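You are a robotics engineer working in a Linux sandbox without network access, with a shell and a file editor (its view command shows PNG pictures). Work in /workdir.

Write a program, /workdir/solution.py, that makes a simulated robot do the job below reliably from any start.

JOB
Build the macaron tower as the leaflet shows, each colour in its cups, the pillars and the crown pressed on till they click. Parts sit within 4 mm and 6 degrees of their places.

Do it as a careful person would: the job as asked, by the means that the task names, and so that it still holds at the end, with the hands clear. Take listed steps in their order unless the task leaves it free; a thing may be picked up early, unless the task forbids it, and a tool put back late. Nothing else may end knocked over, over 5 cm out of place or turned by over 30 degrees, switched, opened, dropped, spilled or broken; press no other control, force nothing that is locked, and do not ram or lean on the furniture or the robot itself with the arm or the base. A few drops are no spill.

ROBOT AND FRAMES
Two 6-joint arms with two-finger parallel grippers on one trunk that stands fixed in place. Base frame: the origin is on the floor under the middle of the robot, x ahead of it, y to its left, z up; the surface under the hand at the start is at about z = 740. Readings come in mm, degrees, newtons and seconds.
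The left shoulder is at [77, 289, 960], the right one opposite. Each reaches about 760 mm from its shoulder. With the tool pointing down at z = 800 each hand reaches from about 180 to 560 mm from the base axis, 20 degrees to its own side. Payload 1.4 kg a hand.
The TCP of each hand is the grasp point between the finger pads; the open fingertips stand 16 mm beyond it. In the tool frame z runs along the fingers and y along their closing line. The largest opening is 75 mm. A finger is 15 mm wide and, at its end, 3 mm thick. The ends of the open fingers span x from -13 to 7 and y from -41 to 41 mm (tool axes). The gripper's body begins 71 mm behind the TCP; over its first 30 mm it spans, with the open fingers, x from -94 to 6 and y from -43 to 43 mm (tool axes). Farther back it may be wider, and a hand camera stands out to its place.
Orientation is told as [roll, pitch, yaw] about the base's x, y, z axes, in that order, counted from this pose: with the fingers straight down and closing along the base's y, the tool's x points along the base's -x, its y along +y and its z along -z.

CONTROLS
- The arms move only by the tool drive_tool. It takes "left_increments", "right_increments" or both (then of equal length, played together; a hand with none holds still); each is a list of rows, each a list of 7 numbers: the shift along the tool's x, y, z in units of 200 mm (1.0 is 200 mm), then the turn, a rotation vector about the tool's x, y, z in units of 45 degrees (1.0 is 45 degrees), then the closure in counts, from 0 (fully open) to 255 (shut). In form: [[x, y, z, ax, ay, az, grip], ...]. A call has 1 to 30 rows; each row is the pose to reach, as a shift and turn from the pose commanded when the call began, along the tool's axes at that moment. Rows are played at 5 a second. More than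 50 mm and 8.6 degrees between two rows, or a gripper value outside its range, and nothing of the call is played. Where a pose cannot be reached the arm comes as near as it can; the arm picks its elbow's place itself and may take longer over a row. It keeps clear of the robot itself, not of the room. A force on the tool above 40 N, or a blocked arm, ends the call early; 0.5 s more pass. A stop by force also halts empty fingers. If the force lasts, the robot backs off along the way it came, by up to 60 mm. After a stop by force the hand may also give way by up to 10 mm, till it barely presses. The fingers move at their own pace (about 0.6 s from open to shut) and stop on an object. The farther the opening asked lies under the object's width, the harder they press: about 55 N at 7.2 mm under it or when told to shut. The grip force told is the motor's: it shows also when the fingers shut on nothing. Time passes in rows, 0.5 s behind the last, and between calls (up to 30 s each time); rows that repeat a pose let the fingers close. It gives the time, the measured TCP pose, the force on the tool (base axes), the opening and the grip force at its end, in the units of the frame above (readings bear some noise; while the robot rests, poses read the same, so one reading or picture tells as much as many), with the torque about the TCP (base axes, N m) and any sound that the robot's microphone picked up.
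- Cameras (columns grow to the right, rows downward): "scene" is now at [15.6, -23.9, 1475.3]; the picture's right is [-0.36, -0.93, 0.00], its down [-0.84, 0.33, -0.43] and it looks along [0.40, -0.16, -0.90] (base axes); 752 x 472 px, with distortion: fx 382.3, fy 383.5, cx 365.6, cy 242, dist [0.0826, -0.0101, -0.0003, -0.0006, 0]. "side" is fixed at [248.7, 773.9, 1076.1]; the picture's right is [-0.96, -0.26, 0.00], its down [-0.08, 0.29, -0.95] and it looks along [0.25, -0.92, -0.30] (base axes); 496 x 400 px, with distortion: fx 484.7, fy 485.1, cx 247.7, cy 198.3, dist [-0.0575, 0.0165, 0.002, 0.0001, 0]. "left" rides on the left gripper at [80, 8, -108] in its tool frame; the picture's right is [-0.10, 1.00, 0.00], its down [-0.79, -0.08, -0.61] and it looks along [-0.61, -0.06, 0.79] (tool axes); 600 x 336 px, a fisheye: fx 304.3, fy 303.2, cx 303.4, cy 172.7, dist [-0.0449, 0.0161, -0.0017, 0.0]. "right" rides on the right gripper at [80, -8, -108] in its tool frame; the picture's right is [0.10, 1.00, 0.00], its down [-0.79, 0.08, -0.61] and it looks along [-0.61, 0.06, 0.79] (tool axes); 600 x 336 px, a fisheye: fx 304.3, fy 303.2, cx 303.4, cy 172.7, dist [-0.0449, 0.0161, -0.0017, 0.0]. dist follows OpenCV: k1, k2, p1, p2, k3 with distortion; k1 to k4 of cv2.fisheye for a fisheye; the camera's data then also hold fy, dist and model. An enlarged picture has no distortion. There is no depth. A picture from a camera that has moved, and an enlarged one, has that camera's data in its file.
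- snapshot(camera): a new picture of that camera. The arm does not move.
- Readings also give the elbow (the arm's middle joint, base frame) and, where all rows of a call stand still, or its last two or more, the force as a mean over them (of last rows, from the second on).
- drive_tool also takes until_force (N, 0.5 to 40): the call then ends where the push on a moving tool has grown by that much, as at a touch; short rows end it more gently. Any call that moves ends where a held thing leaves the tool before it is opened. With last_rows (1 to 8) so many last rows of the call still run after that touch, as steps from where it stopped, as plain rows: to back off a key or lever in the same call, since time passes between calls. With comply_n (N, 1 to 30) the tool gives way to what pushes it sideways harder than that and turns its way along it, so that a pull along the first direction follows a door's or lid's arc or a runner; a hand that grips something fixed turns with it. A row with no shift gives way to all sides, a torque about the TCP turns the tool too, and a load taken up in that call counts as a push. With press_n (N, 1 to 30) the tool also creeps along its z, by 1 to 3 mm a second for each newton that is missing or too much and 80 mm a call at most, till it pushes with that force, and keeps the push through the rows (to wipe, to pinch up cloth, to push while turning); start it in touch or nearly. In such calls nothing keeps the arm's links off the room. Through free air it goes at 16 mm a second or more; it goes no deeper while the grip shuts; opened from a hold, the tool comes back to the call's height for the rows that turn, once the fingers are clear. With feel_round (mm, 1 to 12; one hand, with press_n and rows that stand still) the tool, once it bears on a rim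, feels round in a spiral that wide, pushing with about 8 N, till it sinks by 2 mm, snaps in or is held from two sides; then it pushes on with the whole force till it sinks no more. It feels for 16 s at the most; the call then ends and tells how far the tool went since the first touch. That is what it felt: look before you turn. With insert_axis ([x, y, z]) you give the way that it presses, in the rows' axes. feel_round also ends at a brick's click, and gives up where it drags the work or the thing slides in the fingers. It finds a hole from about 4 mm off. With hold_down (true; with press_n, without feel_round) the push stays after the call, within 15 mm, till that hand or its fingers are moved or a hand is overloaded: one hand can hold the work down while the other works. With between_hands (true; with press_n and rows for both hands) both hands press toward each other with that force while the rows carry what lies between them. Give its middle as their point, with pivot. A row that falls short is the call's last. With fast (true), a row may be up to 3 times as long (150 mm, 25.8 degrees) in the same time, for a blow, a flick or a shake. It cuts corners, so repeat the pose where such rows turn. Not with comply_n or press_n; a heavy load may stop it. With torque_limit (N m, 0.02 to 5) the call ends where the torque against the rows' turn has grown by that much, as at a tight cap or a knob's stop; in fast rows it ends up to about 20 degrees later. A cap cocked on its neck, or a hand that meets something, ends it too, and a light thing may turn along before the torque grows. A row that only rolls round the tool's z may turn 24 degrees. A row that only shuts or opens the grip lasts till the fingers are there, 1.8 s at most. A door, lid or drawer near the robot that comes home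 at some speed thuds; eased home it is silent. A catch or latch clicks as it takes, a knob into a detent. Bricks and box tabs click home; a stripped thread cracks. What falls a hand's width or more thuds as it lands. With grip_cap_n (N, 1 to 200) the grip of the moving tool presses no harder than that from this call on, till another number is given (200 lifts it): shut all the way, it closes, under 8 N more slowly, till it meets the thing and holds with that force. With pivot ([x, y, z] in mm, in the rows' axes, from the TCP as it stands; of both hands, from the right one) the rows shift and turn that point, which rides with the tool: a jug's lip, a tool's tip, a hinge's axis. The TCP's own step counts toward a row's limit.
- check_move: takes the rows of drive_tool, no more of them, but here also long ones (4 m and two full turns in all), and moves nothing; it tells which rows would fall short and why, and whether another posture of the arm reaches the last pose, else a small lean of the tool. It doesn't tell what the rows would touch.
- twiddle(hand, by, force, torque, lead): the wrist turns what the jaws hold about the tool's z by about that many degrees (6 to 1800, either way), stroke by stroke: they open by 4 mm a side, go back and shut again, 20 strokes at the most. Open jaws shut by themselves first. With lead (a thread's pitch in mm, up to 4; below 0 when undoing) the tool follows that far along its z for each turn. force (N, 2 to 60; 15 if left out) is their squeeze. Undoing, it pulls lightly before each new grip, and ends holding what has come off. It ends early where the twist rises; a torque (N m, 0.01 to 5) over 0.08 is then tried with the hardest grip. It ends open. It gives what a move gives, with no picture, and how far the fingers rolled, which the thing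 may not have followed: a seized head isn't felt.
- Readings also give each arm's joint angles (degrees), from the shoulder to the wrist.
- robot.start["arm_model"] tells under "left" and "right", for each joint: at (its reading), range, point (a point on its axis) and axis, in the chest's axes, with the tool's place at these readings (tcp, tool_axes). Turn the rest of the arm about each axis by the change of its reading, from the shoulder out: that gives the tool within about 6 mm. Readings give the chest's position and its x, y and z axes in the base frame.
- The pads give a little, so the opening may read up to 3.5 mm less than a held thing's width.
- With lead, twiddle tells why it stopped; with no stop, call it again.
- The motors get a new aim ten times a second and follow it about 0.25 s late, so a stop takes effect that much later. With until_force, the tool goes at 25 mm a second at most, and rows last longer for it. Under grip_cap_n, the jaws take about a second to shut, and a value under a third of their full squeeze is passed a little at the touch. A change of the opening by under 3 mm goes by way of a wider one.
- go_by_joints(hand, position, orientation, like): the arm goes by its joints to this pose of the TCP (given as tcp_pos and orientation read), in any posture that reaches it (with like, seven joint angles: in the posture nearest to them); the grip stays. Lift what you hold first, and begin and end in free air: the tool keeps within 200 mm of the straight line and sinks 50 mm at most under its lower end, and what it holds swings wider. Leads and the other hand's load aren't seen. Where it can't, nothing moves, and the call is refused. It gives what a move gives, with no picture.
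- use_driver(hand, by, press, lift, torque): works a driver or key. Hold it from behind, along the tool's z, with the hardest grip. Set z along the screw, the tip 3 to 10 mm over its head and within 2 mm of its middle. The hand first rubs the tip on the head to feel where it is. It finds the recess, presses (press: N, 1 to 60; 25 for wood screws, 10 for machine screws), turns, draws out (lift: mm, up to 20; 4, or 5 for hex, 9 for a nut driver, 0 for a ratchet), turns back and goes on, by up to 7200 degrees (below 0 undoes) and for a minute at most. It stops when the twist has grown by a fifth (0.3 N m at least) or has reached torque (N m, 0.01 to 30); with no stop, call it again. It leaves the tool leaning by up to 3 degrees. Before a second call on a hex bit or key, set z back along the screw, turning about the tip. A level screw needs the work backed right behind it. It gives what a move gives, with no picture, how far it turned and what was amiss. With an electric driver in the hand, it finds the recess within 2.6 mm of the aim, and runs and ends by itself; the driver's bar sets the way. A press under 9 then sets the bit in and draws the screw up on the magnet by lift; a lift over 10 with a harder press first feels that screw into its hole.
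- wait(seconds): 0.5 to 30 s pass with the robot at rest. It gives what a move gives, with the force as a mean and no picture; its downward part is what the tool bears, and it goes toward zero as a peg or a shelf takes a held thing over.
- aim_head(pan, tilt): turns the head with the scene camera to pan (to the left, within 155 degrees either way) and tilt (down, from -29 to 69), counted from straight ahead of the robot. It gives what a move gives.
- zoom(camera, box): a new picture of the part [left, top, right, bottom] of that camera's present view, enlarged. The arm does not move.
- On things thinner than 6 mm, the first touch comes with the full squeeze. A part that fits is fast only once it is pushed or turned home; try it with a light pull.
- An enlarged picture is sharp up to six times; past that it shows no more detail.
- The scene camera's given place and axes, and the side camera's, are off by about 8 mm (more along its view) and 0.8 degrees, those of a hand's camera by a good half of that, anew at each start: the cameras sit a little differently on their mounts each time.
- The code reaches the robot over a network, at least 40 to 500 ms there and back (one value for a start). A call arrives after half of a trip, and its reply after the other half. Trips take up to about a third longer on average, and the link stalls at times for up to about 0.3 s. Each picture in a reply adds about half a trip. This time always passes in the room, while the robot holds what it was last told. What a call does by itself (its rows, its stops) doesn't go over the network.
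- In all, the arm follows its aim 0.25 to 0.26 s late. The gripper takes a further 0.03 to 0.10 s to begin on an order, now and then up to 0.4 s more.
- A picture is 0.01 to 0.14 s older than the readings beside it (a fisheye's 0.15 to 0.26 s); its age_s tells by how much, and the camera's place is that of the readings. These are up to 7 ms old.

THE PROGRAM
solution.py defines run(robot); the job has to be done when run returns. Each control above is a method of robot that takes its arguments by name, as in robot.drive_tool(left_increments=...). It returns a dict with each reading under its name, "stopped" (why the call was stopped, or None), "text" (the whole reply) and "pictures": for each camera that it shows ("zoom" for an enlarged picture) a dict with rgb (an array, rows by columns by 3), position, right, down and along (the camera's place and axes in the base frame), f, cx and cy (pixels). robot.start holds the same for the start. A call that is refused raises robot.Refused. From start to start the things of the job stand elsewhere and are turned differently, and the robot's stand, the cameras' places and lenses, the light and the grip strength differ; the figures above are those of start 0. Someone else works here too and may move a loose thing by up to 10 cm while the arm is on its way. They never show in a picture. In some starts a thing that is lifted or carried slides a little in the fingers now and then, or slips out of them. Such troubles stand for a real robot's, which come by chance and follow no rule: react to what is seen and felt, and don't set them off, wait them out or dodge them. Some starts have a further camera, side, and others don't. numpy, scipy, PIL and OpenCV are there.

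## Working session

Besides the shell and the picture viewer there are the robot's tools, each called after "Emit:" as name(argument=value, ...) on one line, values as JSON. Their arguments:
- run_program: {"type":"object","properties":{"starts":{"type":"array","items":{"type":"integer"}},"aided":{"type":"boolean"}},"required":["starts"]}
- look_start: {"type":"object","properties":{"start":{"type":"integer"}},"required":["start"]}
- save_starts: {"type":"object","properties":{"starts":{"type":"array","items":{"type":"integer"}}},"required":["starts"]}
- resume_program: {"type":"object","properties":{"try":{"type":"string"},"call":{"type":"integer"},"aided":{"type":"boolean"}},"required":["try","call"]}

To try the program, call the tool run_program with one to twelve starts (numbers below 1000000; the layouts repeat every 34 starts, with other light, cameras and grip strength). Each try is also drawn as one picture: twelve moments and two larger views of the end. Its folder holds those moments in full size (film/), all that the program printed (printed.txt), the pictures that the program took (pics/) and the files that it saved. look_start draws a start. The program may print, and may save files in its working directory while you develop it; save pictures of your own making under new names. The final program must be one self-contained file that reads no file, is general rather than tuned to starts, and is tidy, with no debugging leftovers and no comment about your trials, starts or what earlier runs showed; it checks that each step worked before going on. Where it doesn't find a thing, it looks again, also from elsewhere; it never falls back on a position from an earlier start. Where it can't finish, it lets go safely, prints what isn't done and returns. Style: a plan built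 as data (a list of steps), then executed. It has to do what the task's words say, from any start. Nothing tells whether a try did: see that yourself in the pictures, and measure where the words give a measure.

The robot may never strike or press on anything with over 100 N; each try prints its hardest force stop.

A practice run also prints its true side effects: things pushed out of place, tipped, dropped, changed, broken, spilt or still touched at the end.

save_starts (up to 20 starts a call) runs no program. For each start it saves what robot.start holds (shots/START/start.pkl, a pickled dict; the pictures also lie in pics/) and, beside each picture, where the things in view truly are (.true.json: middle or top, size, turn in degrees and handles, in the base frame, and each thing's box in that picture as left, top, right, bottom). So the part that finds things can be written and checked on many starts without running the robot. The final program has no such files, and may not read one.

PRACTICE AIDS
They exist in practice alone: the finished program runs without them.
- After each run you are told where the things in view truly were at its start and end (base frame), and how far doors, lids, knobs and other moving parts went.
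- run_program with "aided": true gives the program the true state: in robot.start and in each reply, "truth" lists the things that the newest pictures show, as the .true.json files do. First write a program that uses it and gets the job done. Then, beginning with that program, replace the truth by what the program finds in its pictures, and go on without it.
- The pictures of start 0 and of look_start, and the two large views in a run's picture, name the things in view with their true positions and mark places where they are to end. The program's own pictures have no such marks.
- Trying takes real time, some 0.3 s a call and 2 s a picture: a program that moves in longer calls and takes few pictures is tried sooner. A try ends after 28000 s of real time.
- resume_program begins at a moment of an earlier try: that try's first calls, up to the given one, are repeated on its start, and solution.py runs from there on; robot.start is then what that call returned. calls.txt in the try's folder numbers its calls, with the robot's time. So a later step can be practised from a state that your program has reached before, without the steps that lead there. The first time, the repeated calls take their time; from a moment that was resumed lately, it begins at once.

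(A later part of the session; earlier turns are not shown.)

Emit:
run_program(starts=[14], aided=true)

```text
start 14: the program ran to its end; ended at 4 s after 10 calls; force stops 0; side effects: none; picture: runs/032_start14/film.png
truly, at the start (base frame, mm): tower base middle [317.0, -274.0, 762.0], turned -92.0 degrees; large tier middle [225.0, -527.0, 751.0], turned -80.0 degrees; small tier middle [434.0, -693.0, 751.0], turned 167.0 degrees; pink display macaron middle [197.0, 207.0, 753.0], turned 173.0 degrees; yellow display macaron middle [210.0, -17.0, 757.0], turned 89.0 degrees; pink display macaron middle [265.0, 227.0, 753.0], turned 30.0 degrees; yellow display macaron middle [388.0, -115.0, 753.0], turned 116.0 degrees; pink display macaron middle [535.0, 115.0, 755.0], turned -102.0 degrees; yellow display macaron middle [548.0, 210.0, 753.0], turned -1.0 degrees; green display macaron middle [311.0, 66.0, 757.0], turned -162.0 degrees; brown display macaron middle [493.0, 51.0, 757.0], turned 172.0 degrees; green display macaron middle [401.0, 218.0, 753.0], turned 24.0 degrees; brown display macaron middle [232.0, -124.0, 753.0], turned 83.0 degrees; purple display macaron middle [383.0, -1.0, 757.0], turned -65.0 degrees; purple display macaron middle [290.0, -28.0, 757.0], turned 52.0 degrees; purple display macaron middle [308.0, -122.0, 753.0], turned -43.0 degrees
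truly, at the end (base frame, mm): tower base middle [317.0, -274.0, 762.0], turned -92.0 degrees; large tier middle [225.0, -527.0, 751.0], turned -80.0 degrees; small tier middle [434.0, -693.0, 751.0], turned 167.0 degrees; pink display macaron middle [197.0, 207.0, 753.0], turned 173.0 degrees; yellow display macaron middle [210.0, -17.0, 757.0], turned 89.0 degrees; pink display macaron middle [265.0, 227.0, 753.0], turned 30.0 degrees; yellow display macaron middle [388.0, -115.0, 753.0], turned 116.0 degrees; pink display macaron middle [535.0, 115.0, 755.0], turned -102.0 degrees; yellow display macaron middle [548.0, 210.0, 753.0], turned -1.0 degrees; green display macaron middle [311.0, 66.0, 757.0], turned -162.0 degrees; brown display macaron middle [493.0, 51.0, 757.0], turned 172.0 degrees; green display macaron middle [401.0, 218.0, 753.0], turned 24.0 degrees; brown display macaron middle [232.0, -124.0, 753.0], turned 83.0 degrees; purple display macaron middle [383.0, -1.0, 757.0], turned -65.0 degrees; purple display macaron middle [290.0, -28.0, 757.0], turned 52.0 degrees; purple display macaron middle [308.0, -122.0, 753.0], turned -43.0 degrees
calls 11 wall 10 in robot 10
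```

```bash
cd /workdir && cat runs/032_start14/notes.txt | cut -c1-400
```

```text
[1] -270 0 -28 775 first short x 158.0 my stand gap -11 (0) root -7 (79) [  7.9  27.6 140.5  39.7  86.3   7. ] right hand would fall short: row 20, 21, 22, 23, 24, 25, 26, 27, 28, 29 (row 20:
[2] -270 0 -20 775 first short x 158.0 my stand gap -9 (0) root -18 (79) [  8.7  19.2 147.   33.6  87.    8.2] ["row 20: the arm would meet the robot's body"]
[3] -270 0 -38 775 first short x 154.0 my stand gap -16 (0) root 10 (79) [  7.4  37.4 133.5  46.9  85.5   5.8] ["row 21: the arm would meet the robot's body"]
[4] -270 0 -28 755 first short x 146.0 my stand gap -23 (0) root -6 (79) [  8.4  31.4 143.4  32.9  86.1   7.4] ["row 23: the arm would meet the robot's body"]
[5] -150 30 -28 755 first short x 174.0 my stand gap -4 (1) root 77 (79) [ 44.1  41.5 118.9  46.9  83.4  12.5] ["row 16: the arm would meet the robot's body"]
[6] -150 0 -20 755 first short x 150.0 my stand gap -17 (0) root 69 (79) [ 38.6  28.5 138.1  29.2  77.7  36.8] ["row 22: the arm would meet the robot's body"]
[7] -150 0 -10 755 first short x 158.0 my stand gap -7 (0) root 70 (79) [ 41.4  21.3 143.9  22.4  83.4  41. ] ["row 20: the arm would meet the robot's body"]
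[8] -20 0 -20 755 first short x 230.0 my stand gap 39 (79) root 178 (79) [46.2 48.3 97.  48.8 75.7 44.4] ['row 1: the arm would meet the other arm']
[9] -270 0 -10 775 first short x 174.0 my stand gap 9 (0) root -22 (79) [  9.2  10.9 151.5  27.5  88.4   9. ] ["row 16: the arm would meet the robot's body"]
[10] -270 0 -28 820 first short x 174.0 my stand gap 5 (0) root -3 (79) [  7.4  19.8 135.2  52.8  86.5   6.5] ["row 16: the arm would meet the robot's body"]
```

```bash
cd /workdir; ls; wc -l src/*; cat build.sh; cat src/10_head.py src/20_geom.py
```

```text
__pycache__
bak
build.sh
dev
pics
runs
shots
solution.py
src
start0
   91 src/10_head.py
  181 src/20_geom.py
  336 src/30_view.py
  368 src/40_room.py
  291 src/50_hand.py
  166 src/60_survey.py
  223 src/70_grasp.py
  380 src/80_build.py
 2036 total
#!/bin/sh
# usage: build.sh [dev/tail.py]
cd /workdir
if [ -n "$1" ]; then cat src/*.py dev/wrap.py "$1" > solution.py; else cat src/*.py > solution.py; fi
python3 -m py_compile solution.py && wc -l solution.py
"""Builds the macaron tower that the leaflet shows.

Each hand camera is calibrated against its own fingers, and each arm against the tower's base. Things are
found by colour and then located by fitting their outlines. The right hand builds; whatever lies beyond its
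easy reach is first brought nearer. Lengths are in mm and angles in degrees.
"""
import contextlib
import functools
import itertools
import re
from collections import Counter
from dataclasses import dataclass

import cv2
import numpy as np
from scipy.linalg import block_diag
from scipy.ndimage import distance_transform_edt, map_coordinates
from scipy.optimize import least_squares
from scipy.spatial.transform import Rotation

# ---------------------------------------------------------------------------------------------- the job

# The leaflet's steps. A cup's angle is counted round the tower, as in the leaflet's view from above.
PLAN = [
    ("fill", "pink", "base", 0), ("fill", "yellow", "base", 60), ("fill", "pink", "base", 120),
    ("fill", "yellow", "base", 180), ("fill", "pink", "base", 240), ("fill", "yellow", "base", 300),
    ("press", "long pillar", "base"),
    ("stack", "large tier", "long pillar"),
    ("fill", "green", "large tier", 45), ("fill", "brown", "large tier", 135),
    ("fill", "green", "large tier", 225), ("fill", "brown", "large tier", 315),
    ("press", "short pillar", "large tier"),
    ("stack", "small tier", "short pillar"),
    ("fill", "purple", "small tier", 30), ("fill", "purple", "small tier", 150),
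    ("fill", "purple", "small tier", 270),
    ("press", "crown", "small tier"),
    ("fill", "blue", "crown", 0),
]

TABLE = 740.0
STAND_FRONT, STAND_TOP, STAND_HALF_WIDTH, MAST_RADIUS = 155.0, 852.0, 435.0, 60.0
UP = np.array([0.0, 0.0, 1.0])


@dataclass(frozen=True)
class Shape:
    """A round part. Its origin is the middle of its underside; a solid is a list of (radius, height)."""
    colour: str
    solids: tuple
    cups: tuple = ()
    cup_circle: float = 0.0
    floor: float = 0.0        # the height of the cups' floors
    seat: float = 0.0         # the height at which the tower's next part sits

    @property
    def radius(self):
        return max(r for solid in self.solids for r, _ in solid)

    @property
    def height(self):
        return max(z for solid in self.solids for _, z in solid)


def cylinder(radius, low, high, bevel=0.7):
    return (radius, low), (radius, high - bevel), (radius - bevel, high)


def pillar(body):
    return Shape("gold", (cylinder(12.7, 0, body), cylinder(7.7, body, body + 22, 1.2),
                          cylinder(5.7, body + 22, body + 35.7, 1.2)), seat=body)


CUP_INNER, CUP_LIP, CUP_OUTER, CUP_HEIGHT = 17.3, 22.5, 23.7, 5.0
RING = cylinder(CUP_OUTER, 0, CUP_HEIGHT)
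MACARON = ((10, 0), (17, 2), (19.5, 4.6), (20.6, 8), (20.6, 18), (19.5, 21.4), (17, 24), (10, 26))
FLAVOURS = ("pink", "yellow", "green", "brown", "purple", "blue")
SHAPES = {
    "base": Shape("white", (((97.6, 0),) + cylinder(99, 2, 18, 2), cylinder(15.5, 18, 30), cylinder(5.6, 30, 44, 1.2)),
                  (0, 60, 120, 180, 240, 300), 68.0, 18.0, 30.0),
    "large tier": Shape("white", (cylinder(80, 0, 5), cylinder(15, 5, 22)), (45, 135, 225, 315), 52.0, 5.0, 22.0),
    "small tier": Shape("white", (cylinder(70, 0, 5), cylinder(15, 5, 22)), (30, 150, 270), 42.0, 5.0, 22.0),
    "long pillar": pillar(52.5),
    "short pillar": pillar(38),
    "crown": Shape("gold", (cylinder(12.7, 0, 36), cylinder(24.3, 36, 44, 1)), (0,), 0.0, 39.5),
    **{flavour: Shape(flavour, (MACARON,)) for flavour in FLAVOURS},
}


class Trouble(Exception):
    """A step did not come off."""


# ---------------------------------------------------------------------------------------------- geometry

def turn(vector):
    """The rotation matrix of a rotation vector."""
    return Rotation.from_rotvec(vector, degrees=True).as_matrix()


def turn_of(matrix):
    return Rotation.from_matrix(matrix).as_rotvec(degrees=True)


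def about_x(angle):
    c, s = np.cos(np.radians(angle)), np.sin(np.radians(angle))
    return np.array([[1, 0, 0], [0, c, -s], [0, s, c]])


def about_y(angle):
    c, s = np.cos(np.radians(angle)), np.sin(np.radians(angle))
    return np.array([[c, 0, s], [0, 1, 0], [-s, 0, c]])


def about_z(angle):
    c, s = np.cos(np.radians(angle)), np.sin(np.radians(angle))
    return np.array([[c, -s, 0], [s, c, 0], [0, 0, 1]])


def unit(vectors):
    return vectors / (np.linalg.norm(vectors, axis=-1, keepdims=True) + 1e-12)


def heading(vector):
    return np.degrees(np.arctan2(vector[1], vector[0]))


def toward(angle):
    return about_z(angle)[:, 0]


def wrap(angle, period=360):
    return (angle + period / 2) % period - period / 2


def flat_distance(a, b):
    return float(np.hypot(a[0] - b[0], a[1] - b[1]))


def circle(count):
    angles = np.linspace(0, 2 * np.pi, count, endpoint=False)
    return np.stack([np.cos(angles), np.sin(angles), 0 * angles], -1)


class Pose:
    """A place p and axes R (as columns)."""

    def __init__(self, p, R=None):
        self.p = np.array(p, float)
        self.R = np.eye(3) if R is None else R

    def __matmul__(self, other):
        return Pose(self.at(other.p), self.R @ other.R)

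    def at(self, points):
        return np.asarray(points, float) @ self.R.T + self.p

    def local(self, points):
        return (np.asarray(points, float) - self.p) @ self.R

    def inverse(self):
        return Pose(-self.p @ self.R, self.R.T)

    def shifted(self, shift):
        return Pose(self.p + shift, self.R)

    def nudged(self, change):
        return Pose(self.p + change[:3], turn(change[3:6]) @ self.R)

    def change_to(self, other):
        return np.r_[other.p - self.p, turn_of(other.R @ self.R.T)]

    @property
    def yaw(self):
        return heading(self.R[:, 0])

    @property
    def tilt(self):
        return np.degrees(np.arccos(np.clip(self.R[2, 2], -1, 1)))


def upright(pose):
    return Pose(pose.p, about_z(pose.yaw))


# ---------------------------------------------------------------------------------------------- the arms' joints

TOOL_DOWN = np.diag([-1.0, 1.0, -1.0])
SIDE = {"left": -1, "right": 1}
SHOULDER = {"left": np.array([60.0, 300.0, 960.0]), "right": np.array([60.0, -300.0, 960.0])}
UPPER_ARM, FOREARM, WRIST = 264.0, np.array([245.0, 0.0, 60.0]), 74.0
WRIST_TO_TCP = np.array([44.0, 0.0, 166.3])
JOINT_RANGE = np.array([[-148, 173], [-88, 118], [2, 175], [-88, 88], [2, 178], [-118, 118]])


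def tool_axes(bearing, pitch, roll=0.0):
    """The fingers point down, are swung out by pitch toward the bearing, and rolled about their own length."""
    return about_z(bearing) @ about_y(-pitch) @ about_z(roll) @ TOOL_DOWN


def chain(hand, q):
    """The tool's pose and the places of shoulder, elbow, forearm's end and wrist at the joint angles q."""
    side = SIDE[hand]
    plane = about_z(side * q[0])
    shoulder = SHOULDER[hand] + 20 * plane[:, 0]
    elbow = shoulder + UPPER_ARM * (plane @ about_y(q[1]))[:, 2]
    knuckle = elbow + plane @ about_y(q[1] + q[2] - 90) @ FOREARM
    axes = plane @ about_y(q[1] + q[2] + q[3] - 180)
    wrist = knuckle - WRIST * axes[:, 2]
    tool = axes @ about_x(-side * (q[4] - 90)) @ about_z(-side * q[5]) @ TOOL_DOWN
    return Pose(wrist + tool @ WRIST_TO_TCP, tool), (shoulder, elbow, knuckle, wrist), axes


def forward(hand, q):
    return chain(hand, q)[0]


def inverse(hand, pose):
    """The joint angles, elbow up, that come nearest to a pose."""
    side = SIDE[hand]
    wrist = pose.at(-WRIST_TO_TCP) - SHOULDER[hand]
    bearing = heading(wrist)
    m = about_z(-bearing) @ pose.R @ TOOL_DOWN
    pitch = np.arctan2(m[0, 2], m[2, 2])
    swing, spin = np.degrees([np.arcsin(-m[1, 2]), np.arctan2(m[1, 0], m[1, 1])])
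    out, up = np.hypot(wrist[0], wrist[1]) - 20 + WRIST * np.sin(pitch), wrist[2] + WRIST * np.cos(pitch)
    fore = np.linalg.norm(FOREARM)
    span = np.clip(np.hypot(out, up), 60, UPPER_ARM + fore - 0.01)
    lift = np.arctan2(out, up) - np.arccos((UPPER_ARM ** 2 + span ** 2 - fore ** 2) / (2 * UPPER_ARM * span))
    bend = (np.pi - np.arccos((UPPER_ARM ** 2 + fore ** 2 - span ** 2) / (2 * UPPER_ARM * fore))
            + np.arctan2(FOREARM[2], FOREARM[0]))
    lift, bend, pitch = np.degrees([lift, bend, pitch])
    return np.array([side * bearing, lift, bend, pitch + 180 - lift - bend, 90 - side * swing, -side * spin])


def gravity_arms(hand, q):
    """How hard the arm's weight turns each joint; about 1 at full stretch."""
    tool, joints, axes = chain(hand, q)
    middles = np.vstack([(np.array(joints[:-1]) + joints[1:]) / 2, tool.at([-44, 0, -110])])
    masses = np.array([1.4, 1.2, 0.7, 0.8])
    moments = np.array([masses[k:] @ (middles[k:] - joint) for k, joint in enumerate(joints)])
    torques = moments[:, [1, 0, 2]] * [-1, 1, 0]
    return np.r_[0, torques[:3] @ axes[:, 1] / [1500, 650, 130], -SIDE[hand] * torques[3] @ axes[:, 0] / 45, 0]


def gripper_spheres(opening):
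    """Spheres (x, y, z, radius) that cover the gripper and its camera, in tool axes."""
    front = [(7, 0, 16), (7, 3, 16), (7, 0, 8), (7, 4.5, 8), (7, 0, 0), (7, 6, 0), (7, 7, -8), (7, 0, -16),
             (7, 10, -16), (7, 13, -24), (7, 0, -32), (7, 17, -32), (7, 27, -46), (7, 0, -48), (7, 28, -62)]
    back = [(-1, 3, 16), (-8, 0, 16), (-8, 3, 16), (-15, 2, 8), (-22, 3, 0), (-22, 7, -12), (-30, 3, -9),
            (-38, 4, -18), (-25, 14, -32), (-47, 5, -27), (-57, 6, -36), (-35, 24, -52), (-75, 10, -46),
            (-65, 24, -54), (-94, 0, -52), (-94, 22, -54)]
    finger = np.c_[np.array(front + back) + [0, opening / 2, 0], np.zeros(len(front + back))]
    finger[:, 3] = np.clip(-0.08 * finger[:, 2], 0, 4)
    palm = [(x, y, -86, 20) for x in (-78, -44, -10) for y in (-28, 0, 28)]
    barrel = [(-44, 0, z, 35) for z in (-115, -145, -175)]
    rod = [(x, 0, -119, 8) for x in (0, 15, 30, 45, 60)]
    return np.vstack([finger, finger * [1, -1, 1, 1], palm, barrel, rod])


def arm_spheres(hand, q, tool_spheres):
    """Spheres that cover the tool, the links from the elbow on, and the shoulder with the upper arm."""
    tool, (shoulder, elbow, knuckle, wrist), axes = chain(hand, q)
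    links = np.vstack([np.c_[np.linspace(elbow, knuckle, 6), np.full(6, 55)], np.r_[(knuckle + wrist) / 2, 45],
                       np.r_[wrist + 50 * axes[:, 0], 40], np.r_[wrist + 78 * axes[:, 0], 40]])
    root = np.vstack([np.r_[SHOULDER[hand] - 40 * UP, 60], np.c_[np.linspace(shoulder, elbow, 7)[:4], [62, 55, 50, 50]]])
    return np.c_[tool.at(tool_spheres[:, :3]), tool_spheres[:, 3]], links, root


def apart(spheres, others):
    """Each sphere's distance from the nearest of the others."""
    return (np.linalg.norm(spheres[:, None, :3] - others[:, :3], axis=-1) - others[:, 3]).min(1) - spheres[:, 3]
```

```bash
cd /workdir; cat src/40_room.py src/50_hand.py
```

```text
# ---------------------------------------------------------------------------------------------- the room

TRAY_HALF, TRAY_FLOOR, TRAY_RIM = np.array([180.0, 107.0]), 4.0, 13.0
LEAFLET_HALF_WIDTH, LEAFLET_DEPTH, LEAFLET_HEIGHT = 210.0, 157.0, 252.0
CELL, MAP_CORNER, MAP_SHAPE = 3.0, np.array([120.0, -950.0]), (270, 500)


@dataclass(eq=False)
class Thing:
    name: str
    pose: Pose
    host: "Thing" = None      # the part of the tower that it has been put on

    @property
    def shape(self):
        return SHAPES[self.name]

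    @property
    def built(self):
        return self.name == "base" or self.host is not None

    def pieces(self):
        return pieces_of(self.name, self.pose)

    def cylinders(self):
        """Upright cylinders (x, y, radius, bottom, top) that cover it."""
        found = []
        for solid in self.shape.solids:
            radius, ends = max(r for r, _ in solid), self.pose.at([UP * solid[0][1], UP * solid[-1][1]])
            rise = radius * np.sin(np.radians(self.pose.tilt))
            found.append([*ends.mean(0)[:2], radius + flat_distance(*ends) / 2, ends[:, 2].min() - rise,
                          ends[:, 2].max() + rise])
        return found


def gap(across, upward):
    """The distance from a solid, given the distances from its side and from its top or bottom."""
    return np.where((across > 0) & (upward > 0), np.hypot(across, upward), np.maximum(across, upward))


def gap_to_stand(points):
    return gap(np.maximum(points[:, 0] - STAND_FRONT, np.abs(points[:, 1]) - STAND_HALF_WIDTH), points[:, 2] - STAND_TOP)


class Room:
    """What is known of the things on the table, and of what the arms must not touch."""

    def __init__(self):
        self.things = []
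        self.tray = self.leaflet = self.table = self.table_half = None
        self.unexplored_top = TABLE + 110

    def all(self, name):
        return [thing for thing in self.things if thing.name == name]

    def one(self, name):
        found = self.all(name)
        if not found:
            raise Trouble(f"the {name} is not to be seen")
        return found[0]

    def loose(self, name):
        return [thing for thing in self.all(name) if not thing.built]

    @property
    def deck(self):
        """The tower's top plate."""
        return max((thing for thing in self.things if thing.built and thing.shape.colour == "white"),
                   key=lambda thing: thing.pose.p[2])

    @property
    def twist(self):
        """How far the top plate is turned from the way that the leaflet shows."""
        return wrap(self.deck.pose.yaw - self.one("base").pose.yaw)

    def outside_tray(self, points):
        return np.max(np.abs(self.tray.local(points)[..., :2]) - TRAY_HALF, axis=-1)

    def outside_table(self, points):
        return np.max(np.abs(self.table.local(points)[..., :2]) - self.table_half, axis=-1)

    @property
    def levels(self):
        """The heights at which loose things may lie."""
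        return [TABLE] + [thing.pose.p[2] + thing.shape.floor for thing in self.things if thing.built and thing.shape.cups]

    def ground(self, point):
        """The height of what a thing at a point stands on."""
        floors = [thing.pose.p[2] + thing.shape.floor for thing in self.things
                  if thing.built and thing.shape.cups and flat_distance(thing.pose.p, point) < thing.shape.radius]
        return max([TABLE + (TRAY_FLOOR if self.tray and self.outside_tray(point) < 0 else 0)]
                   + [z for z in floors if z < point[2] + 9])

    def gap_to_leaflet(self, points):
        if not self.leaflet:
            return np.full(len(points), np.inf)
        x, y, height = self.leaflet.local(points).T
        before = (height * LEAFLET_DEPTH - x * LEAFLET_HEIGHT) / np.hypot(LEAFLET_DEPTH, LEAFLET_HEIGHT)
        beside = np.abs(y) - LEAFLET_HALF_WIDTH if self.table else before
        return gap(beside, np.maximum(before, height - LEAFLET_HEIGHT))

    def is_in_sight(self, eye, point):
        """Whether neither the robot's stand nor the leaflet lies between an eye and a point."""
        line = np.linspace(eye, point + 10 * UP, 30)
        return gap_to_stand(line).min() > 8 and not (self.table and self.gap_to_leaflet(line).min() < 0)

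    def around(self, point, but=()):
        """The pieces of the things that stand near a point."""
        return [piece for thing in self.things if thing not in but and flat_distance(thing.pose.p, point) < 220
                for piece in thing.pieces()]

    def obstacles(self, things):
        """A function that gives each sphere's distance from the furniture and the given things."""
        cylinders = np.array([c for thing in things for c in thing.cylinders()])

        def distances(points):
            places, z = points[:, :3], points[:, 2]
            gaps = [z - self.unexplored_top, np.hypot(places[:, 0], places[:, 1]) - MAST_RADIUS, gap_to_stand(places),
                    self.gap_to_leaflet(places) - 3]
            if len(cylinders):
                across = np.hypot(places[:, :1] - cylinders[:, 0], places[:, 1:2] - cylinders[:, 1]) - cylinders[:, 2]
                gaps.append(gap(across, np.maximum(cylinders[:, 3] - z[:, None], z[:, None] - cylinders[:, 4])).min(1))
            if self.tray:
                outside = self.outside_tray(places)
                gaps += [gap(outside, z - TABLE - TRAY_FLOOR), gap(np.abs(outside + 5) - 5, z - TABLE - TRAY_RIM)]
            if self.table:
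                x, y, _ = self.table.local(places).T
                gaps += [self.table_half[0] + 15 - x, self.table_half[1] + 40 + y]
            return np.min(gaps, axis=0) - points[:, 3]

        return distances


def map_of(view, image, z):
    """An image of the view, laid out on a map of the level z; and where the view shows that level."""
    cells = np.moveaxis(np.indices(MAP_SHAPE), 0, -1) * CELL + MAP_CORNER
    points = np.concatenate([cells, np.full(MAP_SHAPE + (1,), z)], -1)
    pixels = view.project(points).astype(np.float32)
    visible = cv2.remap(cv2.dilate(view.hand_mask, square(7)), pixels, None, cv2.INTER_NEAREST, borderValue=1) == 0
    visible &= np.linalg.norm(points - view.camera.p, axis=-1) < 2.2 * (view.camera.p[2] - z)
    return cv2.remap(image, pixels, None, cv2.INTER_LINEAR) * visible, visible


def table_map(views):
    """A map of the table's level: 1 where some view shows the bare table, -1 where only something else."""
    likeness, visible = zip(*(map_of(view, view.likeness("table") * (view.value > 45), TABLE) for view in views))
    return np.where(np.max(likeness, axis=0) > 0.5, 1, -1).astype(np.float32) * np.any(visible, axis=0)


def peaks_of(image, least, spacing):
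    """Where the image is at its highest, as (row, column), the highest first."""
    peaks = np.argwhere((image == cv2.dilate(image, square(2 * spacing + 1))) & (image > least))
    return peaks[np.argsort(-image[tuple(peaks.T)])]


def match_pattern(chart, points, signs, yaws):
    """The level pose at which points with the given signs agree best with the map, and how well (up to 1)."""
    size = int(np.linalg.norm(points, axis=1).max() / CELL) + 2
    chart, best = cv2.GaussianBlur(chart, (0, 0), 0.8), (None, -1.0)
    for yaw in yaws:
        kernel = np.zeros((2 * size + 1,) * 2, np.float32)
        cells = np.round(points @ about_z(yaw)[:2, :2].T / CELL).astype(int) + size
        np.add.at(kernel, tuple(cells.T), signs / len(signs))
        scores = cv2.filter2D(chart, -1, kernel, borderType=cv2.BORDER_CONSTANT)
        cell = np.unravel_index(scores.argmax(), scores.shape)
        if scores[cell] > best[1]:
            best = Pose([*(np.array(cell) * CELL + MAP_CORNER), TABLE], about_z(yaw)), float(scores[cell])
    return best


def find_outline_on_table(chart, low, high, yaws, open_behind=False):
    """Finds a rectangle that covers the table, from low to high in its own axes."""
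    points = np.moveaxis(np.mgrid[low[0] - 12:high[0] + 12:2, low[1] - 12:high[1] + 12:2], 0, -1).reshape(-1, 2) + 1
    outside = np.max(np.maximum(low - points, points - high), axis=1)
    keep = (outside > -12) & (points[:, 0] < (high[0] - 12 if open_behind else np.inf))
    pose, _ = match_pattern(chart, points[keep], np.sign(outside[keep]), yaws)
    return match_pattern(chart, points[keep], np.sign(outside[keep]), pose.yaw + np.arange(-2, 2.1, 0.5))


def find_furniture(room, views):
    """Finds the table, and on it the tray and the leaflet."""
    chart = table_map(views)
    bare = cv2.morphologyEx((chart > 0).astype(np.uint8), cv2.MORPH_OPEN, square(4))
    _, labels, stats, _ = cv2.connectedComponentsWithStats(cv2.dilate(bare, square(7)))
    cells = np.argwhere((labels == 1 + stats[1:, cv2.CC_STAT_AREA].argmax()) & (bare > 0))
    middle, size, yaw = cv2.minAreaRect((cells * CELL + MAP_CORNER).astype(np.float32))
    room.table = Pose([*middle, TABLE], about_z(wrap(yaw, 90)))
    room.table_half = np.array(sorted(size)) / 2
    room.tray, tray_score = find_outline_on_table(chart, -TRAY_HALF, TRAY_HALF, np.arange(-90, 90, 4))
    room.leaflet, leaflet_score = find_outline_on_table(
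        chart, np.array([0, -LEAFLET_HALF_WIDTH]), np.array([90, LEAFLET_HALF_WIDTH]), np.arange(-32, 33, 4), True)
    return min(tray_score, leaflet_score)


# ---------------------------------------------------------------------------------------------- finding things

def plate_guesses(view, name, blocked):
    """Poses at which a plate's cups would lie on gold rings of the picture."""
    shape, cups = SHAPES[name], np.array(cup_places(name))
    radius = np.hypot(*np.mgrid[-9:10, -9:10]) * CELL
    on_ring, inside = (radius > CUP_INNER) & (radius < CUP_OUTER), radius < CUP_INNER - 4
    gold, _ = map_of(view, np.clip(view.likeness("gold"), 0, 1) * (blocked == 0), TABLE + shape.floor + 2)
    scores = cv2.filter2D(gold, -1, on_ring / on_ring.sum() - inside / inside.sum())
    rings = np.array([[*(cell * CELL + MAP_CORNER), TABLE + shape.floor] for cell in peaks_of(scores, 0.22, 8)[:30]])
    chord, ranked = flat_distance(*cups[:2]), []
    for a, b in itertools.permutations(rings, 2):
        if abs(flat_distance(a, b) / chord - 1) < 0.2:
            axes = about_z(heading(b - a) - heading(cups[1] - cups[0]))
            pose = Pose((a + b) / 2 - axes @ cups[:2].mean(0), axes)
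            offs = np.linalg.norm(pose.at(cups)[:, None] - rings, axis=-1)
            matched = offs.min(1) < 18
            ranked.append((matched.sum(), pose, cups[matched], view.project(rings[offs.argmin(1)[matched]])))
    for count, pose, points, pixels in sorted(ranked, key=lambda entry: -entry[0])[:3]:
        if count >= max(2, len(cups) - 3):
            change = least_squares(lambda x: np.r_[(view.project(pose.nudged(x).at(points)) - pixels).ravel(),
                                                   x[:3] / 15, x[3:] / [2, 2, 10]], np.zeros(6)).x
            yield pose.nudged(change)


def blob_guesses(view, name, blocked):
    """Poses at which a macaron or a gold part would stand on thick patches of its colour."""
    shape, room = SHAPES[name], view.hand.room
    mask = cv2.morphologyEx((view.likeness(shape.colour) > 0.55).astype(np.uint8), cv2.MORPH_CLOSE, square(3))
    depth = cv2.GaussianBlur(cv2.distanceTransform(mask * (blocked == 0), cv2.DIST_L2, 5), (0, 0), 1.5)
    heights = [16] if name in FLAVOURS else np.arange(shape.solids[0][-1][1], 15, -18)
    levels = room.levels if name in FLAVOURS else [TABLE]
    for (row, column), height, level in itertools.product(peaks_of(depth, 2.5, 5), heights, levels):
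        point = view.on_level([column, row], level + height)
        foot = point - height * UP
        if (flat_distance(point, view.camera.p) < 650 and 7 < depth[row, column] / view.scale(point) < 30
                and abs(room.ground(foot) - level) < 9):
            yield Pose(foot)


def guesses(room, view, name, but=()):
    """Poses at which the picture may show such a part, leaving out the things that are known."""
    colour = SHAPES[name].colour
    alike = {colour} if name in FLAVOURS else {"white"}
    blocked = view.hidden([piece for thing in room.things if thing not in but and thing.shape.colour in alike
                           for piece in thing.pieces()])
    found = (plate_guesses if colour == "white" else blob_guesses)(view, name, blocked)
    return [guess for guess in found if room.is_in_sight(view.camera.p, guess.p)]


def filled(view, name, pose, others):
    """The share of a part's visible inside that has its colour."""
    pieces = [Piece(name, MACARON[-3:], pose, pose.p[2])] if name in FLAVOURS else pieces_of(name, pose)
    mask = np.zeros(view.shape, np.uint8)
    for piece in pieces:
        view.paint(mask, piece.borders(view))
    hidden = view.hidden(view.far_to_near(pieces[:1] + others), pieces[0])
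    inside = (cv2.erode(mask, square(3)) > 0) & (hidden == 0)
    colour = SHAPES[name].colour
    return np.sum(view.measure(colour, view.rgb[inside])[0] > 1.3 * least_likeness(colour)) / max(inside.sum(), 1)


def test_guess(room, view, name, guess, reach, but=()):
    """Fits a part that stands near the guess. Gives the fit, and how well it agrees with the picture (up to 1)."""
    others = room.around(guess.p, but)
    level = Pose([*guess.p[:2], room.ground(guess.p)], about_z(guess.yaw))
    fit = fit_part(view, name, level, [10, 10, 2.5, 1, 1, 8], others, reach)
    if abs(fit.pose.p[2] - level.p[2]) > 15 or not fit.count:
        return fit, 0.0
    return fit, fit.share * (fit.share if SHAPES[name].colour == "white" else filled(view, name, fit.pose, others))


def examine(room, views, name, guess, source):
    """Tests a guess in the view that it came from, then in the nearest others. Gives the pose, and a score that
    is positive where the thing is there."""
    fits, score, evidence = [], 0.0, 0.0
    for view in sorted(views, key=lambda view: (view is not source, np.linalg.norm(view.camera.p - guess.p))):
        if view.shows(guess.p) and evidence < 4:
            fit, quality = test_guess(room, view, name, guess, 6.0 if fits else 9.0)
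            seen = min(fit.visible / 70, 1.0)
            score += (quality - 0.45) * seen * min(view.scale(guess.p), 1.0)
            evidence += seen
            if quality > 0.55 and seen > 0.35:
                fits.append((fit.count * view.scale(guess.p) ** 2, fit.pose))
                guess = fits[0][1]
        if not fits:
            return guess, -1.0
    weights = [weight for weight, _ in fits]
    pose = guess.nudged(np.average([guess.change_to(pose) for _, pose in fits], axis=0, weights=weights))
    return Pose([*pose.p[:2], room.ground(pose.p)], about_z(pose.yaw)), score


def missing(room):
    """The names of the things that the plan needs and that have not been found."""
    needed = Counter(["base"] + [step[1] for step in PLAN])
    return needed - Counter(thing.name for thing in room.things)


def is_vacant(room, name, pose, but=()):
    if room.table and room.outside_table(pose.p) > 10:
< truncated lines 295-361 >
...   points = np.vstack([circle(60)[:, :2] * (rim + off) for off in (-14, -7, 9, 16)])
    cells = np.moveaxis(np.indices(MAP_SHAPE), 0, -1) * CELL + MAP_CORNER
    chart = table_map([view]) * (np.linalg.norm(cells - base.pose.p[:2], axis=-1) < rim + 140)
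    place, _ = match_pattern(chart, points, np.sign(np.linalg.norm(points, axis=1) - rim), [0])
    return any(sight_tower(room, view, Pose(deck.pose.p + place.p - base.pose.p, about_z(deck.pose.yaw + twist)))
               for twist in (0, 12, -12, 24, -24))


# ---------------------------------------------------------------------------------------------- the hands

FULL_OPENING = 75.0
JOINT_PACE = 5.5      # the most that a joint turns in a row
LEAST_BEND = 25.0     # with a straighter elbow the arm does not follow well
BEND = np.array([0, -0.49, 1, -0.51, 0, 0])     # bends a stretched arm and leaves the tool nearly in place
# An arm's errors: six joint offsets, six sags under its weight, a shift of the whole arm and one of the gripper.
ERRORS_LIKELY = np.r_[np.zeros(6), 0, 0.7, 0.4, 0.5, 1.0, 0, np.zeros(6)]
ERRORS_SPREAD = np.r_[1.5, 1, 1, 2.5, 2.5, 2.5, 0.01, 0.6, 0.5, 0.6, 0.6, 0.01, 12, 12, 10, 2, 1, 2]


def true_joints(hand, q, errors):
    return q + errors[:6] + errors[6:12] * gravity_arms(hand, q)


def true_pose(hand, q, errors):
    return forward(hand, true_joints(hand, q, errors)).shifted(errors[12:15]) @ Pose(errors[15:])


def friction(hand, q):
    """How far each joint trails its command."""
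    return np.array([0.2, 0.14, 0.2, 0.28, 0.22, 0.25]) + [0, 0.88, 0.25, 0.16, 0.35, 0] * np.abs(gravity_arms(hand, q))


def rows_between(a, b):
    """How many rows at full pace lie between two poses."""
    cosine = (np.trace(a.R.T @ b.R) - 1) / 2
    return max(np.linalg.norm(b.p - a.p) / 36, np.degrees(np.arccos(np.clip(cosine, -1, 1))) / 6.0)


class Hand:
    """One arm with its gripper and camera. Poses are true ones; joint angles are those that the motors read."""

    def __init__(self, robot, name, readings, room):
        self.robot, self.name, self.readings, self.room = robot, name, readings, room
        self.errors, self.mount, self.cast = ERRORS_LIKELY, nominal_mount(name), np.zeros(2)
        self.grip, self.load, self.hold, self.other = 0, None, None, None
        self.aim, self.slack, self.lead = self.joints, np.zeros(6), np.zeros(6)
        self.snags, self.clicked = [], False

    def reading(self, key):
        return np.array(self.readings[f"{self.name}_{key}"], float)

    @property
    def read_pose(self):
        axes = Rotation.from_euler("xyz", self.reading("orientation"), degrees=True).as_matrix()
        return Pose(self.reading("tcp_pos"), axes @ TOOL_DOWN)

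    @property
    def joints(self):
        coarse, fine = self.reading("joint angles")[[0, 1, 3, 4, 5, 6]], inverse(self.name, self.read_pose)
        return coarse if np.abs(fine - coarse).max() > 0.2 else fine

    def pose_at(self, q):
        return true_pose(self.name, q, self.errors)

    @property
    def pose(self):
        return self.pose_at(self.joints)

    @property
    def opening(self):
        return float(self.reading("grip_width"))

    def joints_near(self, pose, spare=1.5):
        """The joint angles that come nearest to a pose, with so many degrees to spare."""
        q = inverse(self.name, pose.shifted(-self.errors[12:15]) @ Pose(-self.errors[15:])) - self.errors[:6]
        q = q - self.errors[6:12] * gravity_arms(self.name, q)
        return np.clip(q + BEND * max(LEAST_BEND - q[2], 0), *(JOINT_RANGE + [spare, -spare]).T)

    def joints_for(self, pose, spare=3.0):
        """The joint angles for a pose; None where it is out of reach."""
        q = self.joints_near(pose, spare)
        return q if q[2] > LEAST_BEND + 2 and rows_between(self.pose_at(q), pose) < 0.05 else None

    def call(self, control, **arguments):
        try:
            reply = getattr(self.robot, control)(**arguments)
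        except self.robot.Refused as refusal:
            raise Trouble(f"a call was refused: {refusal}") from refusal
        self.readings.update({key: value for key, value in reply.items() if key.startswith(("left_", "right_"))})
        if self.load:
            self.load.pose = self.pose @ self.hold
        for sound in re.findall("snap|click|pop", reply.get("heard") or ""):
            self.clicked = sound != "pop"
        return reply

    # ---- looking

    def look(self, box=None):
        reply = self.call("zoom", camera=self.name, box=box) if box else self.call("snapshot", camera=self.name)
        picture = reply["pictures"]["zoom" if box else self.name]
        return View(picture, self)

    def pose_to_see(self, point, distance, axes, off_axis=22.0):
        """The pose with these axes in which a point shows just beyond the fingertips."""
        return Pose(point - axes @ (self.mount.p + distance * about_y(-off_axis)[:, 2]), axes)

    # ---- keeping clear

    def tool_spheres(self, opening=None, load=None, hold=None):
        spheres = [gripper_spheres(self.opening if opening is None else opening),
                   np.r_[self.mount.at([0, 0, -13]), 16]]
        if load:
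            points = np.vstack([hold.at(points[::4]) for points in map(cloud, load.shape.solids)])
            spheres.append(np.c_[points, np.zeros(len(points))])
        return np.vstack(spheres)

    def gaps(self, tool_spheres, things, other_joints):
        """A function that tells, for given joint angles, how far each of the arm's spheres keeps from the things,
        the furniture, the other arm and its own shoulder."""
        others = np.vstack(arm_spheres(self.other.name, other_joints, self.other.tool_spheres()))
        others = others[others[:, 3] > 3] + [0, 0, 0, 32]
        distances, shift = self.room.obstacles(things), np.r_[self.errors[12:15], 0]
        true_spheres = tool_spheres + np.r_[self.errors[15:], 0]

        def at(q):
            true = np.vstack(arm_spheres(self.name, true_joints(self.name, q, self.errors), true_spheres)[:2]) + shift
            tool, links, root = arm_spheres(self.name, q, tool_spheres)      # the robot guards itself by its readings
            own = np.minimum(apart(tool, root), gap_to_stand(tool[:, :3]) - tool[:, 3] - 3)
            return np.min([distances(true), apart(np.vstack([tool, links]), others),
                           np.r_[own, np.full(len(links), np.inf)]], axis=0)

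        return at

    def clearance(self):
        """A function that tells how far the arm, as it is, keeps from everything at given joint angles."""
        gaps = self.gaps(self.tool_spheres(None, self.load, self.hold),
                         [thing for thing in self.room.things if thing is not self.load], self.other.joints)
        return lambda q: gaps(q).min()

    # ---- moving

    def drive(self, aims, **options):
        """Plays commands, each as (joint angles, slack, grip). Gives the reason if they were stopped."""
        while aims:
            origin, rows = forward(self.name, self.aim).inverse(), []
            for aim, _, grip in aims[:30]:
                step = origin @ forward(self.name, aim)
                rows.append([*map(float, step.p / 200), *map(float, turn_of(step.R) / 45), grip])
                if np.linalg.norm(turn_of(step.R)) > 90:
                    break
            reply = self.call("drive_tool", **{f"{self.name}_increments": rows}, **options)
            self.aim, self.slack, self.grip = aims[len(rows) - 1]
            aims = aims[len(rows):]
            if reply["stopped"] or "out of reach" in reply["text"]:
                self.aim, self.slack = self.joints, np.zeros(6)
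                return reply["stopped"] or "a row fell short"
        return None

    def follow(self, path, pace=1.0, touching=False):
        """Drives along joint angles, easing in and out. Each joint's command leads it by its friction, and by
        what it has lately fallen short."""
        poses = [forward(self.name, q) for q in path]
        lengths = np.maximum([rows_between(a, b) for a, b in zip(poses, poses[1:])],
                             np.abs(np.diff(path, axis=0)).max(1) / JOINT_PACE)
        lengths = np.r_[0, np.cumsum(lengths / pace + 1e-6)]
        for count in itertools.count(2):
            steps = np.minimum(np.minimum(0.12 * 2.5 ** np.arange(count)[::-1], 0.5 * (1 + np.arange(count))), 1)
            if steps.sum() >= lengths[-1]:
                break
        marks = np.cumsum(steps) / steps.sum() * lengths[-1]
        stations = np.stack([np.interp(marks, lengths, angles) for angles in np.transpose(path)], -1)
        spans, slack, aims = np.ptp(path, axis=0), self.slack, [(self.aim, self.slack, self.grip)]
        for previous, q in zip([path[0], *stations], stations):
            slack = np.clip(slack + (spans > 0.08) * (q - previous) / 0.03, -1, 1)
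            last, aim = aims[-1][0], np.where(spans > 0.08, q + self.lead + friction(self.name, q) * slack, self.aim)
            parts = 1 + int(rows_between(forward(self.name, last), forward(self.name, aim)) / 1.2)
            aims += [(part, slack, self.grip) for part in np.linspace(last, aim, parts + 1)[1:]]
        stopped = self.drive(aims[1:] + aims[-1:])
        if stopped:
            self.snag(f"the {self.name} hand was stopped: {stopped}")
        if not touching and np.linalg.norm(self.reading("contact_force")) < 12:
            self.lead = 0.85 * self.lead + 0.35 * (spans > 0.4) * np.clip(path[-1] - self.joints, -1, 1)

    def glide(self, goal, pace=0.4, start=None, touching=False):
        """Moves in a straight line, or as near to that as the arm can."""
        start = start or self.pose
        shares = np.linspace(0, 1, 2 + int(4 * rows_between(start, goal)))
        path = [self.joints_near(start.nudged(start.change_to(goal) * share)) for share in shares]
        if rows_between(self.pose_at(path[-1]), goal) > 0.6:
            raise Trouble("a pose is out of reach")
        self.follow(path, pace, touching)

    def settle(self, goal, within):
        """Corrects until the tool is in line with the goal."""
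        for _ in range(4):
            if np.linalg.norm(self.pose.change_to(goal) * [1, 1, 0.4, 1, 1, 0.4]) < within:
                break
            if self.pose.p[2] > goal.p[2] + 7 and self.reading("contact_force")[2] > 5:
                self.snag(f"something is under the {self.name} hand")
            self.glide(goal)

    def snag(self, what):
        """Gives up a move, and remembers to avoid this pose."""
        self.snags.append(self.pose)
        raise Trouble(what)

    def retreats(self, q):
        """Joint angles that are higher up than the given ones, and nearer to the shoulder or farther out."""
        pose = self.pose_at(q)
        inward = -toward(SIDE[self.name] * q[0])
        shifts = [up * UP + back * inward
                  for up, back in ((50, 0), (40, 60), (110, 20), (110, 110), (190, 60), (40, 170), (200, 190))]
        found = [self.joints_for(pose.shifted(shift), 6.0) for shift in [*shifts, [70, 0, 50], [70, 0, 150]]]
        found += [np.array([q[0], *tucked, 90, q[5]]) for tucked in ((5, 88, 79), (-12, 102, 79), (15, 75, 79))]
        return [q for q in found if q is not None]

    def route(self, end):
        """Joint angles along a short way to the end that keeps clear of everything."""
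        clear, start = self.clearance(), self.joints
        nodes = [start, end] + self.retreats(start) + self.retreats(end)
        poses = [forward(self.name, q) for q in nodes]
        lengths = np.array([[rows_between(a, b) for b in poses] for a in poses])
        stops = range(2, len(nodes))
        ways = [(0, *via, 1) for count in range(3) for via in itertools.permutations(stops, count)]
        ways.sort(key=lambda way: sum(lengths[leg] + 0.5 for leg in zip(way, way[1:])))
        ends = [(poses[index].p, clear(nodes[index])) for index in (0, 1)]

        def leg(a, b):
            return np.linspace(nodes[a], nodes[b], 3 + int(2.5 * lengths[a, b]))[1:]

        @functools.lru_cache(maxsize=None)
        def is_free(a, b, margin):
            return all(clear(q) > min(margin, *(room - 3 + 0.12 * np.linalg.norm(forward(self.name, q).p - place)
                                                for place, room in ends)) for q in leg(a, b))

        for margin in (28, 12):
            for way in ways:
                if all(is_free(a, b, margin) for a, b in zip(way, way[1:])):
                    return np.vstack([start] + [leg(a, b) for a, b in zip(way, way[1:])])
        self.snags.append(self.pose_at(end))
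        raise Trouble(f"the {self.name} hand finds no free way")

    def travel(self, goal):
        end = self.joints_near(goal)
        if rows_between(self.pose_at(end), goal) > 0.25:
            raise Trouble("a pose is out of reach")
        self.follow(self.route(end))

    @property
    def rest(self):
        return Pose([250, -SIDE[self.name] * 470, 1000], tool_axes(-SIDE[self.name] * 20, 0))

    def park(self):
        if np.linalg.norm(self.pose.p - self.rest.p) > 30:
            self.travel(self.rest)

    def lower(self, goal, within=2.0):
        """Comes down on a goal from above, lining up on the way."""
        above = goal.shifted(9 * UP)
        for _ in range(3):
            self.glide(above)
            self.settle(above, 1.8)
            self.glide(goal, 0.2, touching=True)
            if flat_distance(self.pose.p, goal.p) < within:
                break
        short = self.pose.p[2] - goal.p[2]
        if 2.5 < short < 9:
            self.glide(goal.shifted(-short * UP), 0.2, touching=True)
        if self.pose.p[2] > goal.p[2] + 6:
            self.snag(f"something is under the {self.name} hand")

    def rise(self, height):
        goal = self.pose.shifted(height * UP)
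        for _ in range(3):
            self.glide(goal)
            if self.pose.p[2] > goal.p[2] - 12:
                return
        self.snag(f"the {self.name} hand does not come up")

    def push(self, goal, depths, is_home):
        """Aims ever deeper under a goal, which makes the soft joints press ever harder, till the load is home."""
        start = self.pose
        for depth in depths:
            deeper = goal.shifted(-depth * UP)
            self.glide(deeper, 0.1, start, touching=True)
            if is_home():
                return
            start = deeper
        self.snag(f"the {self.load.name} does not go home")

    def set_opening(self, opening, **options):
        """Opens or shuts the fingers. The joints are relaxed first, so that the jolt does not shift the hand."""
        q, parts = self.joints, 1 + int(3 * rows_between(forward(self.name, self.aim), self.read_pose))
        aims = [(aim, np.zeros(6), self.grip) for aim in [*np.linspace(self.aim, q, parts + 1)[1:], q]]
        grip = int(round(255 * np.clip(1 - opening / FULL_OPENING, 0, 1)))
        if self.drive(aims + [(q, np.zeros(6), grip)], **options):
            self.drive([(self.aim, self.slack, grip)], **options)
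```

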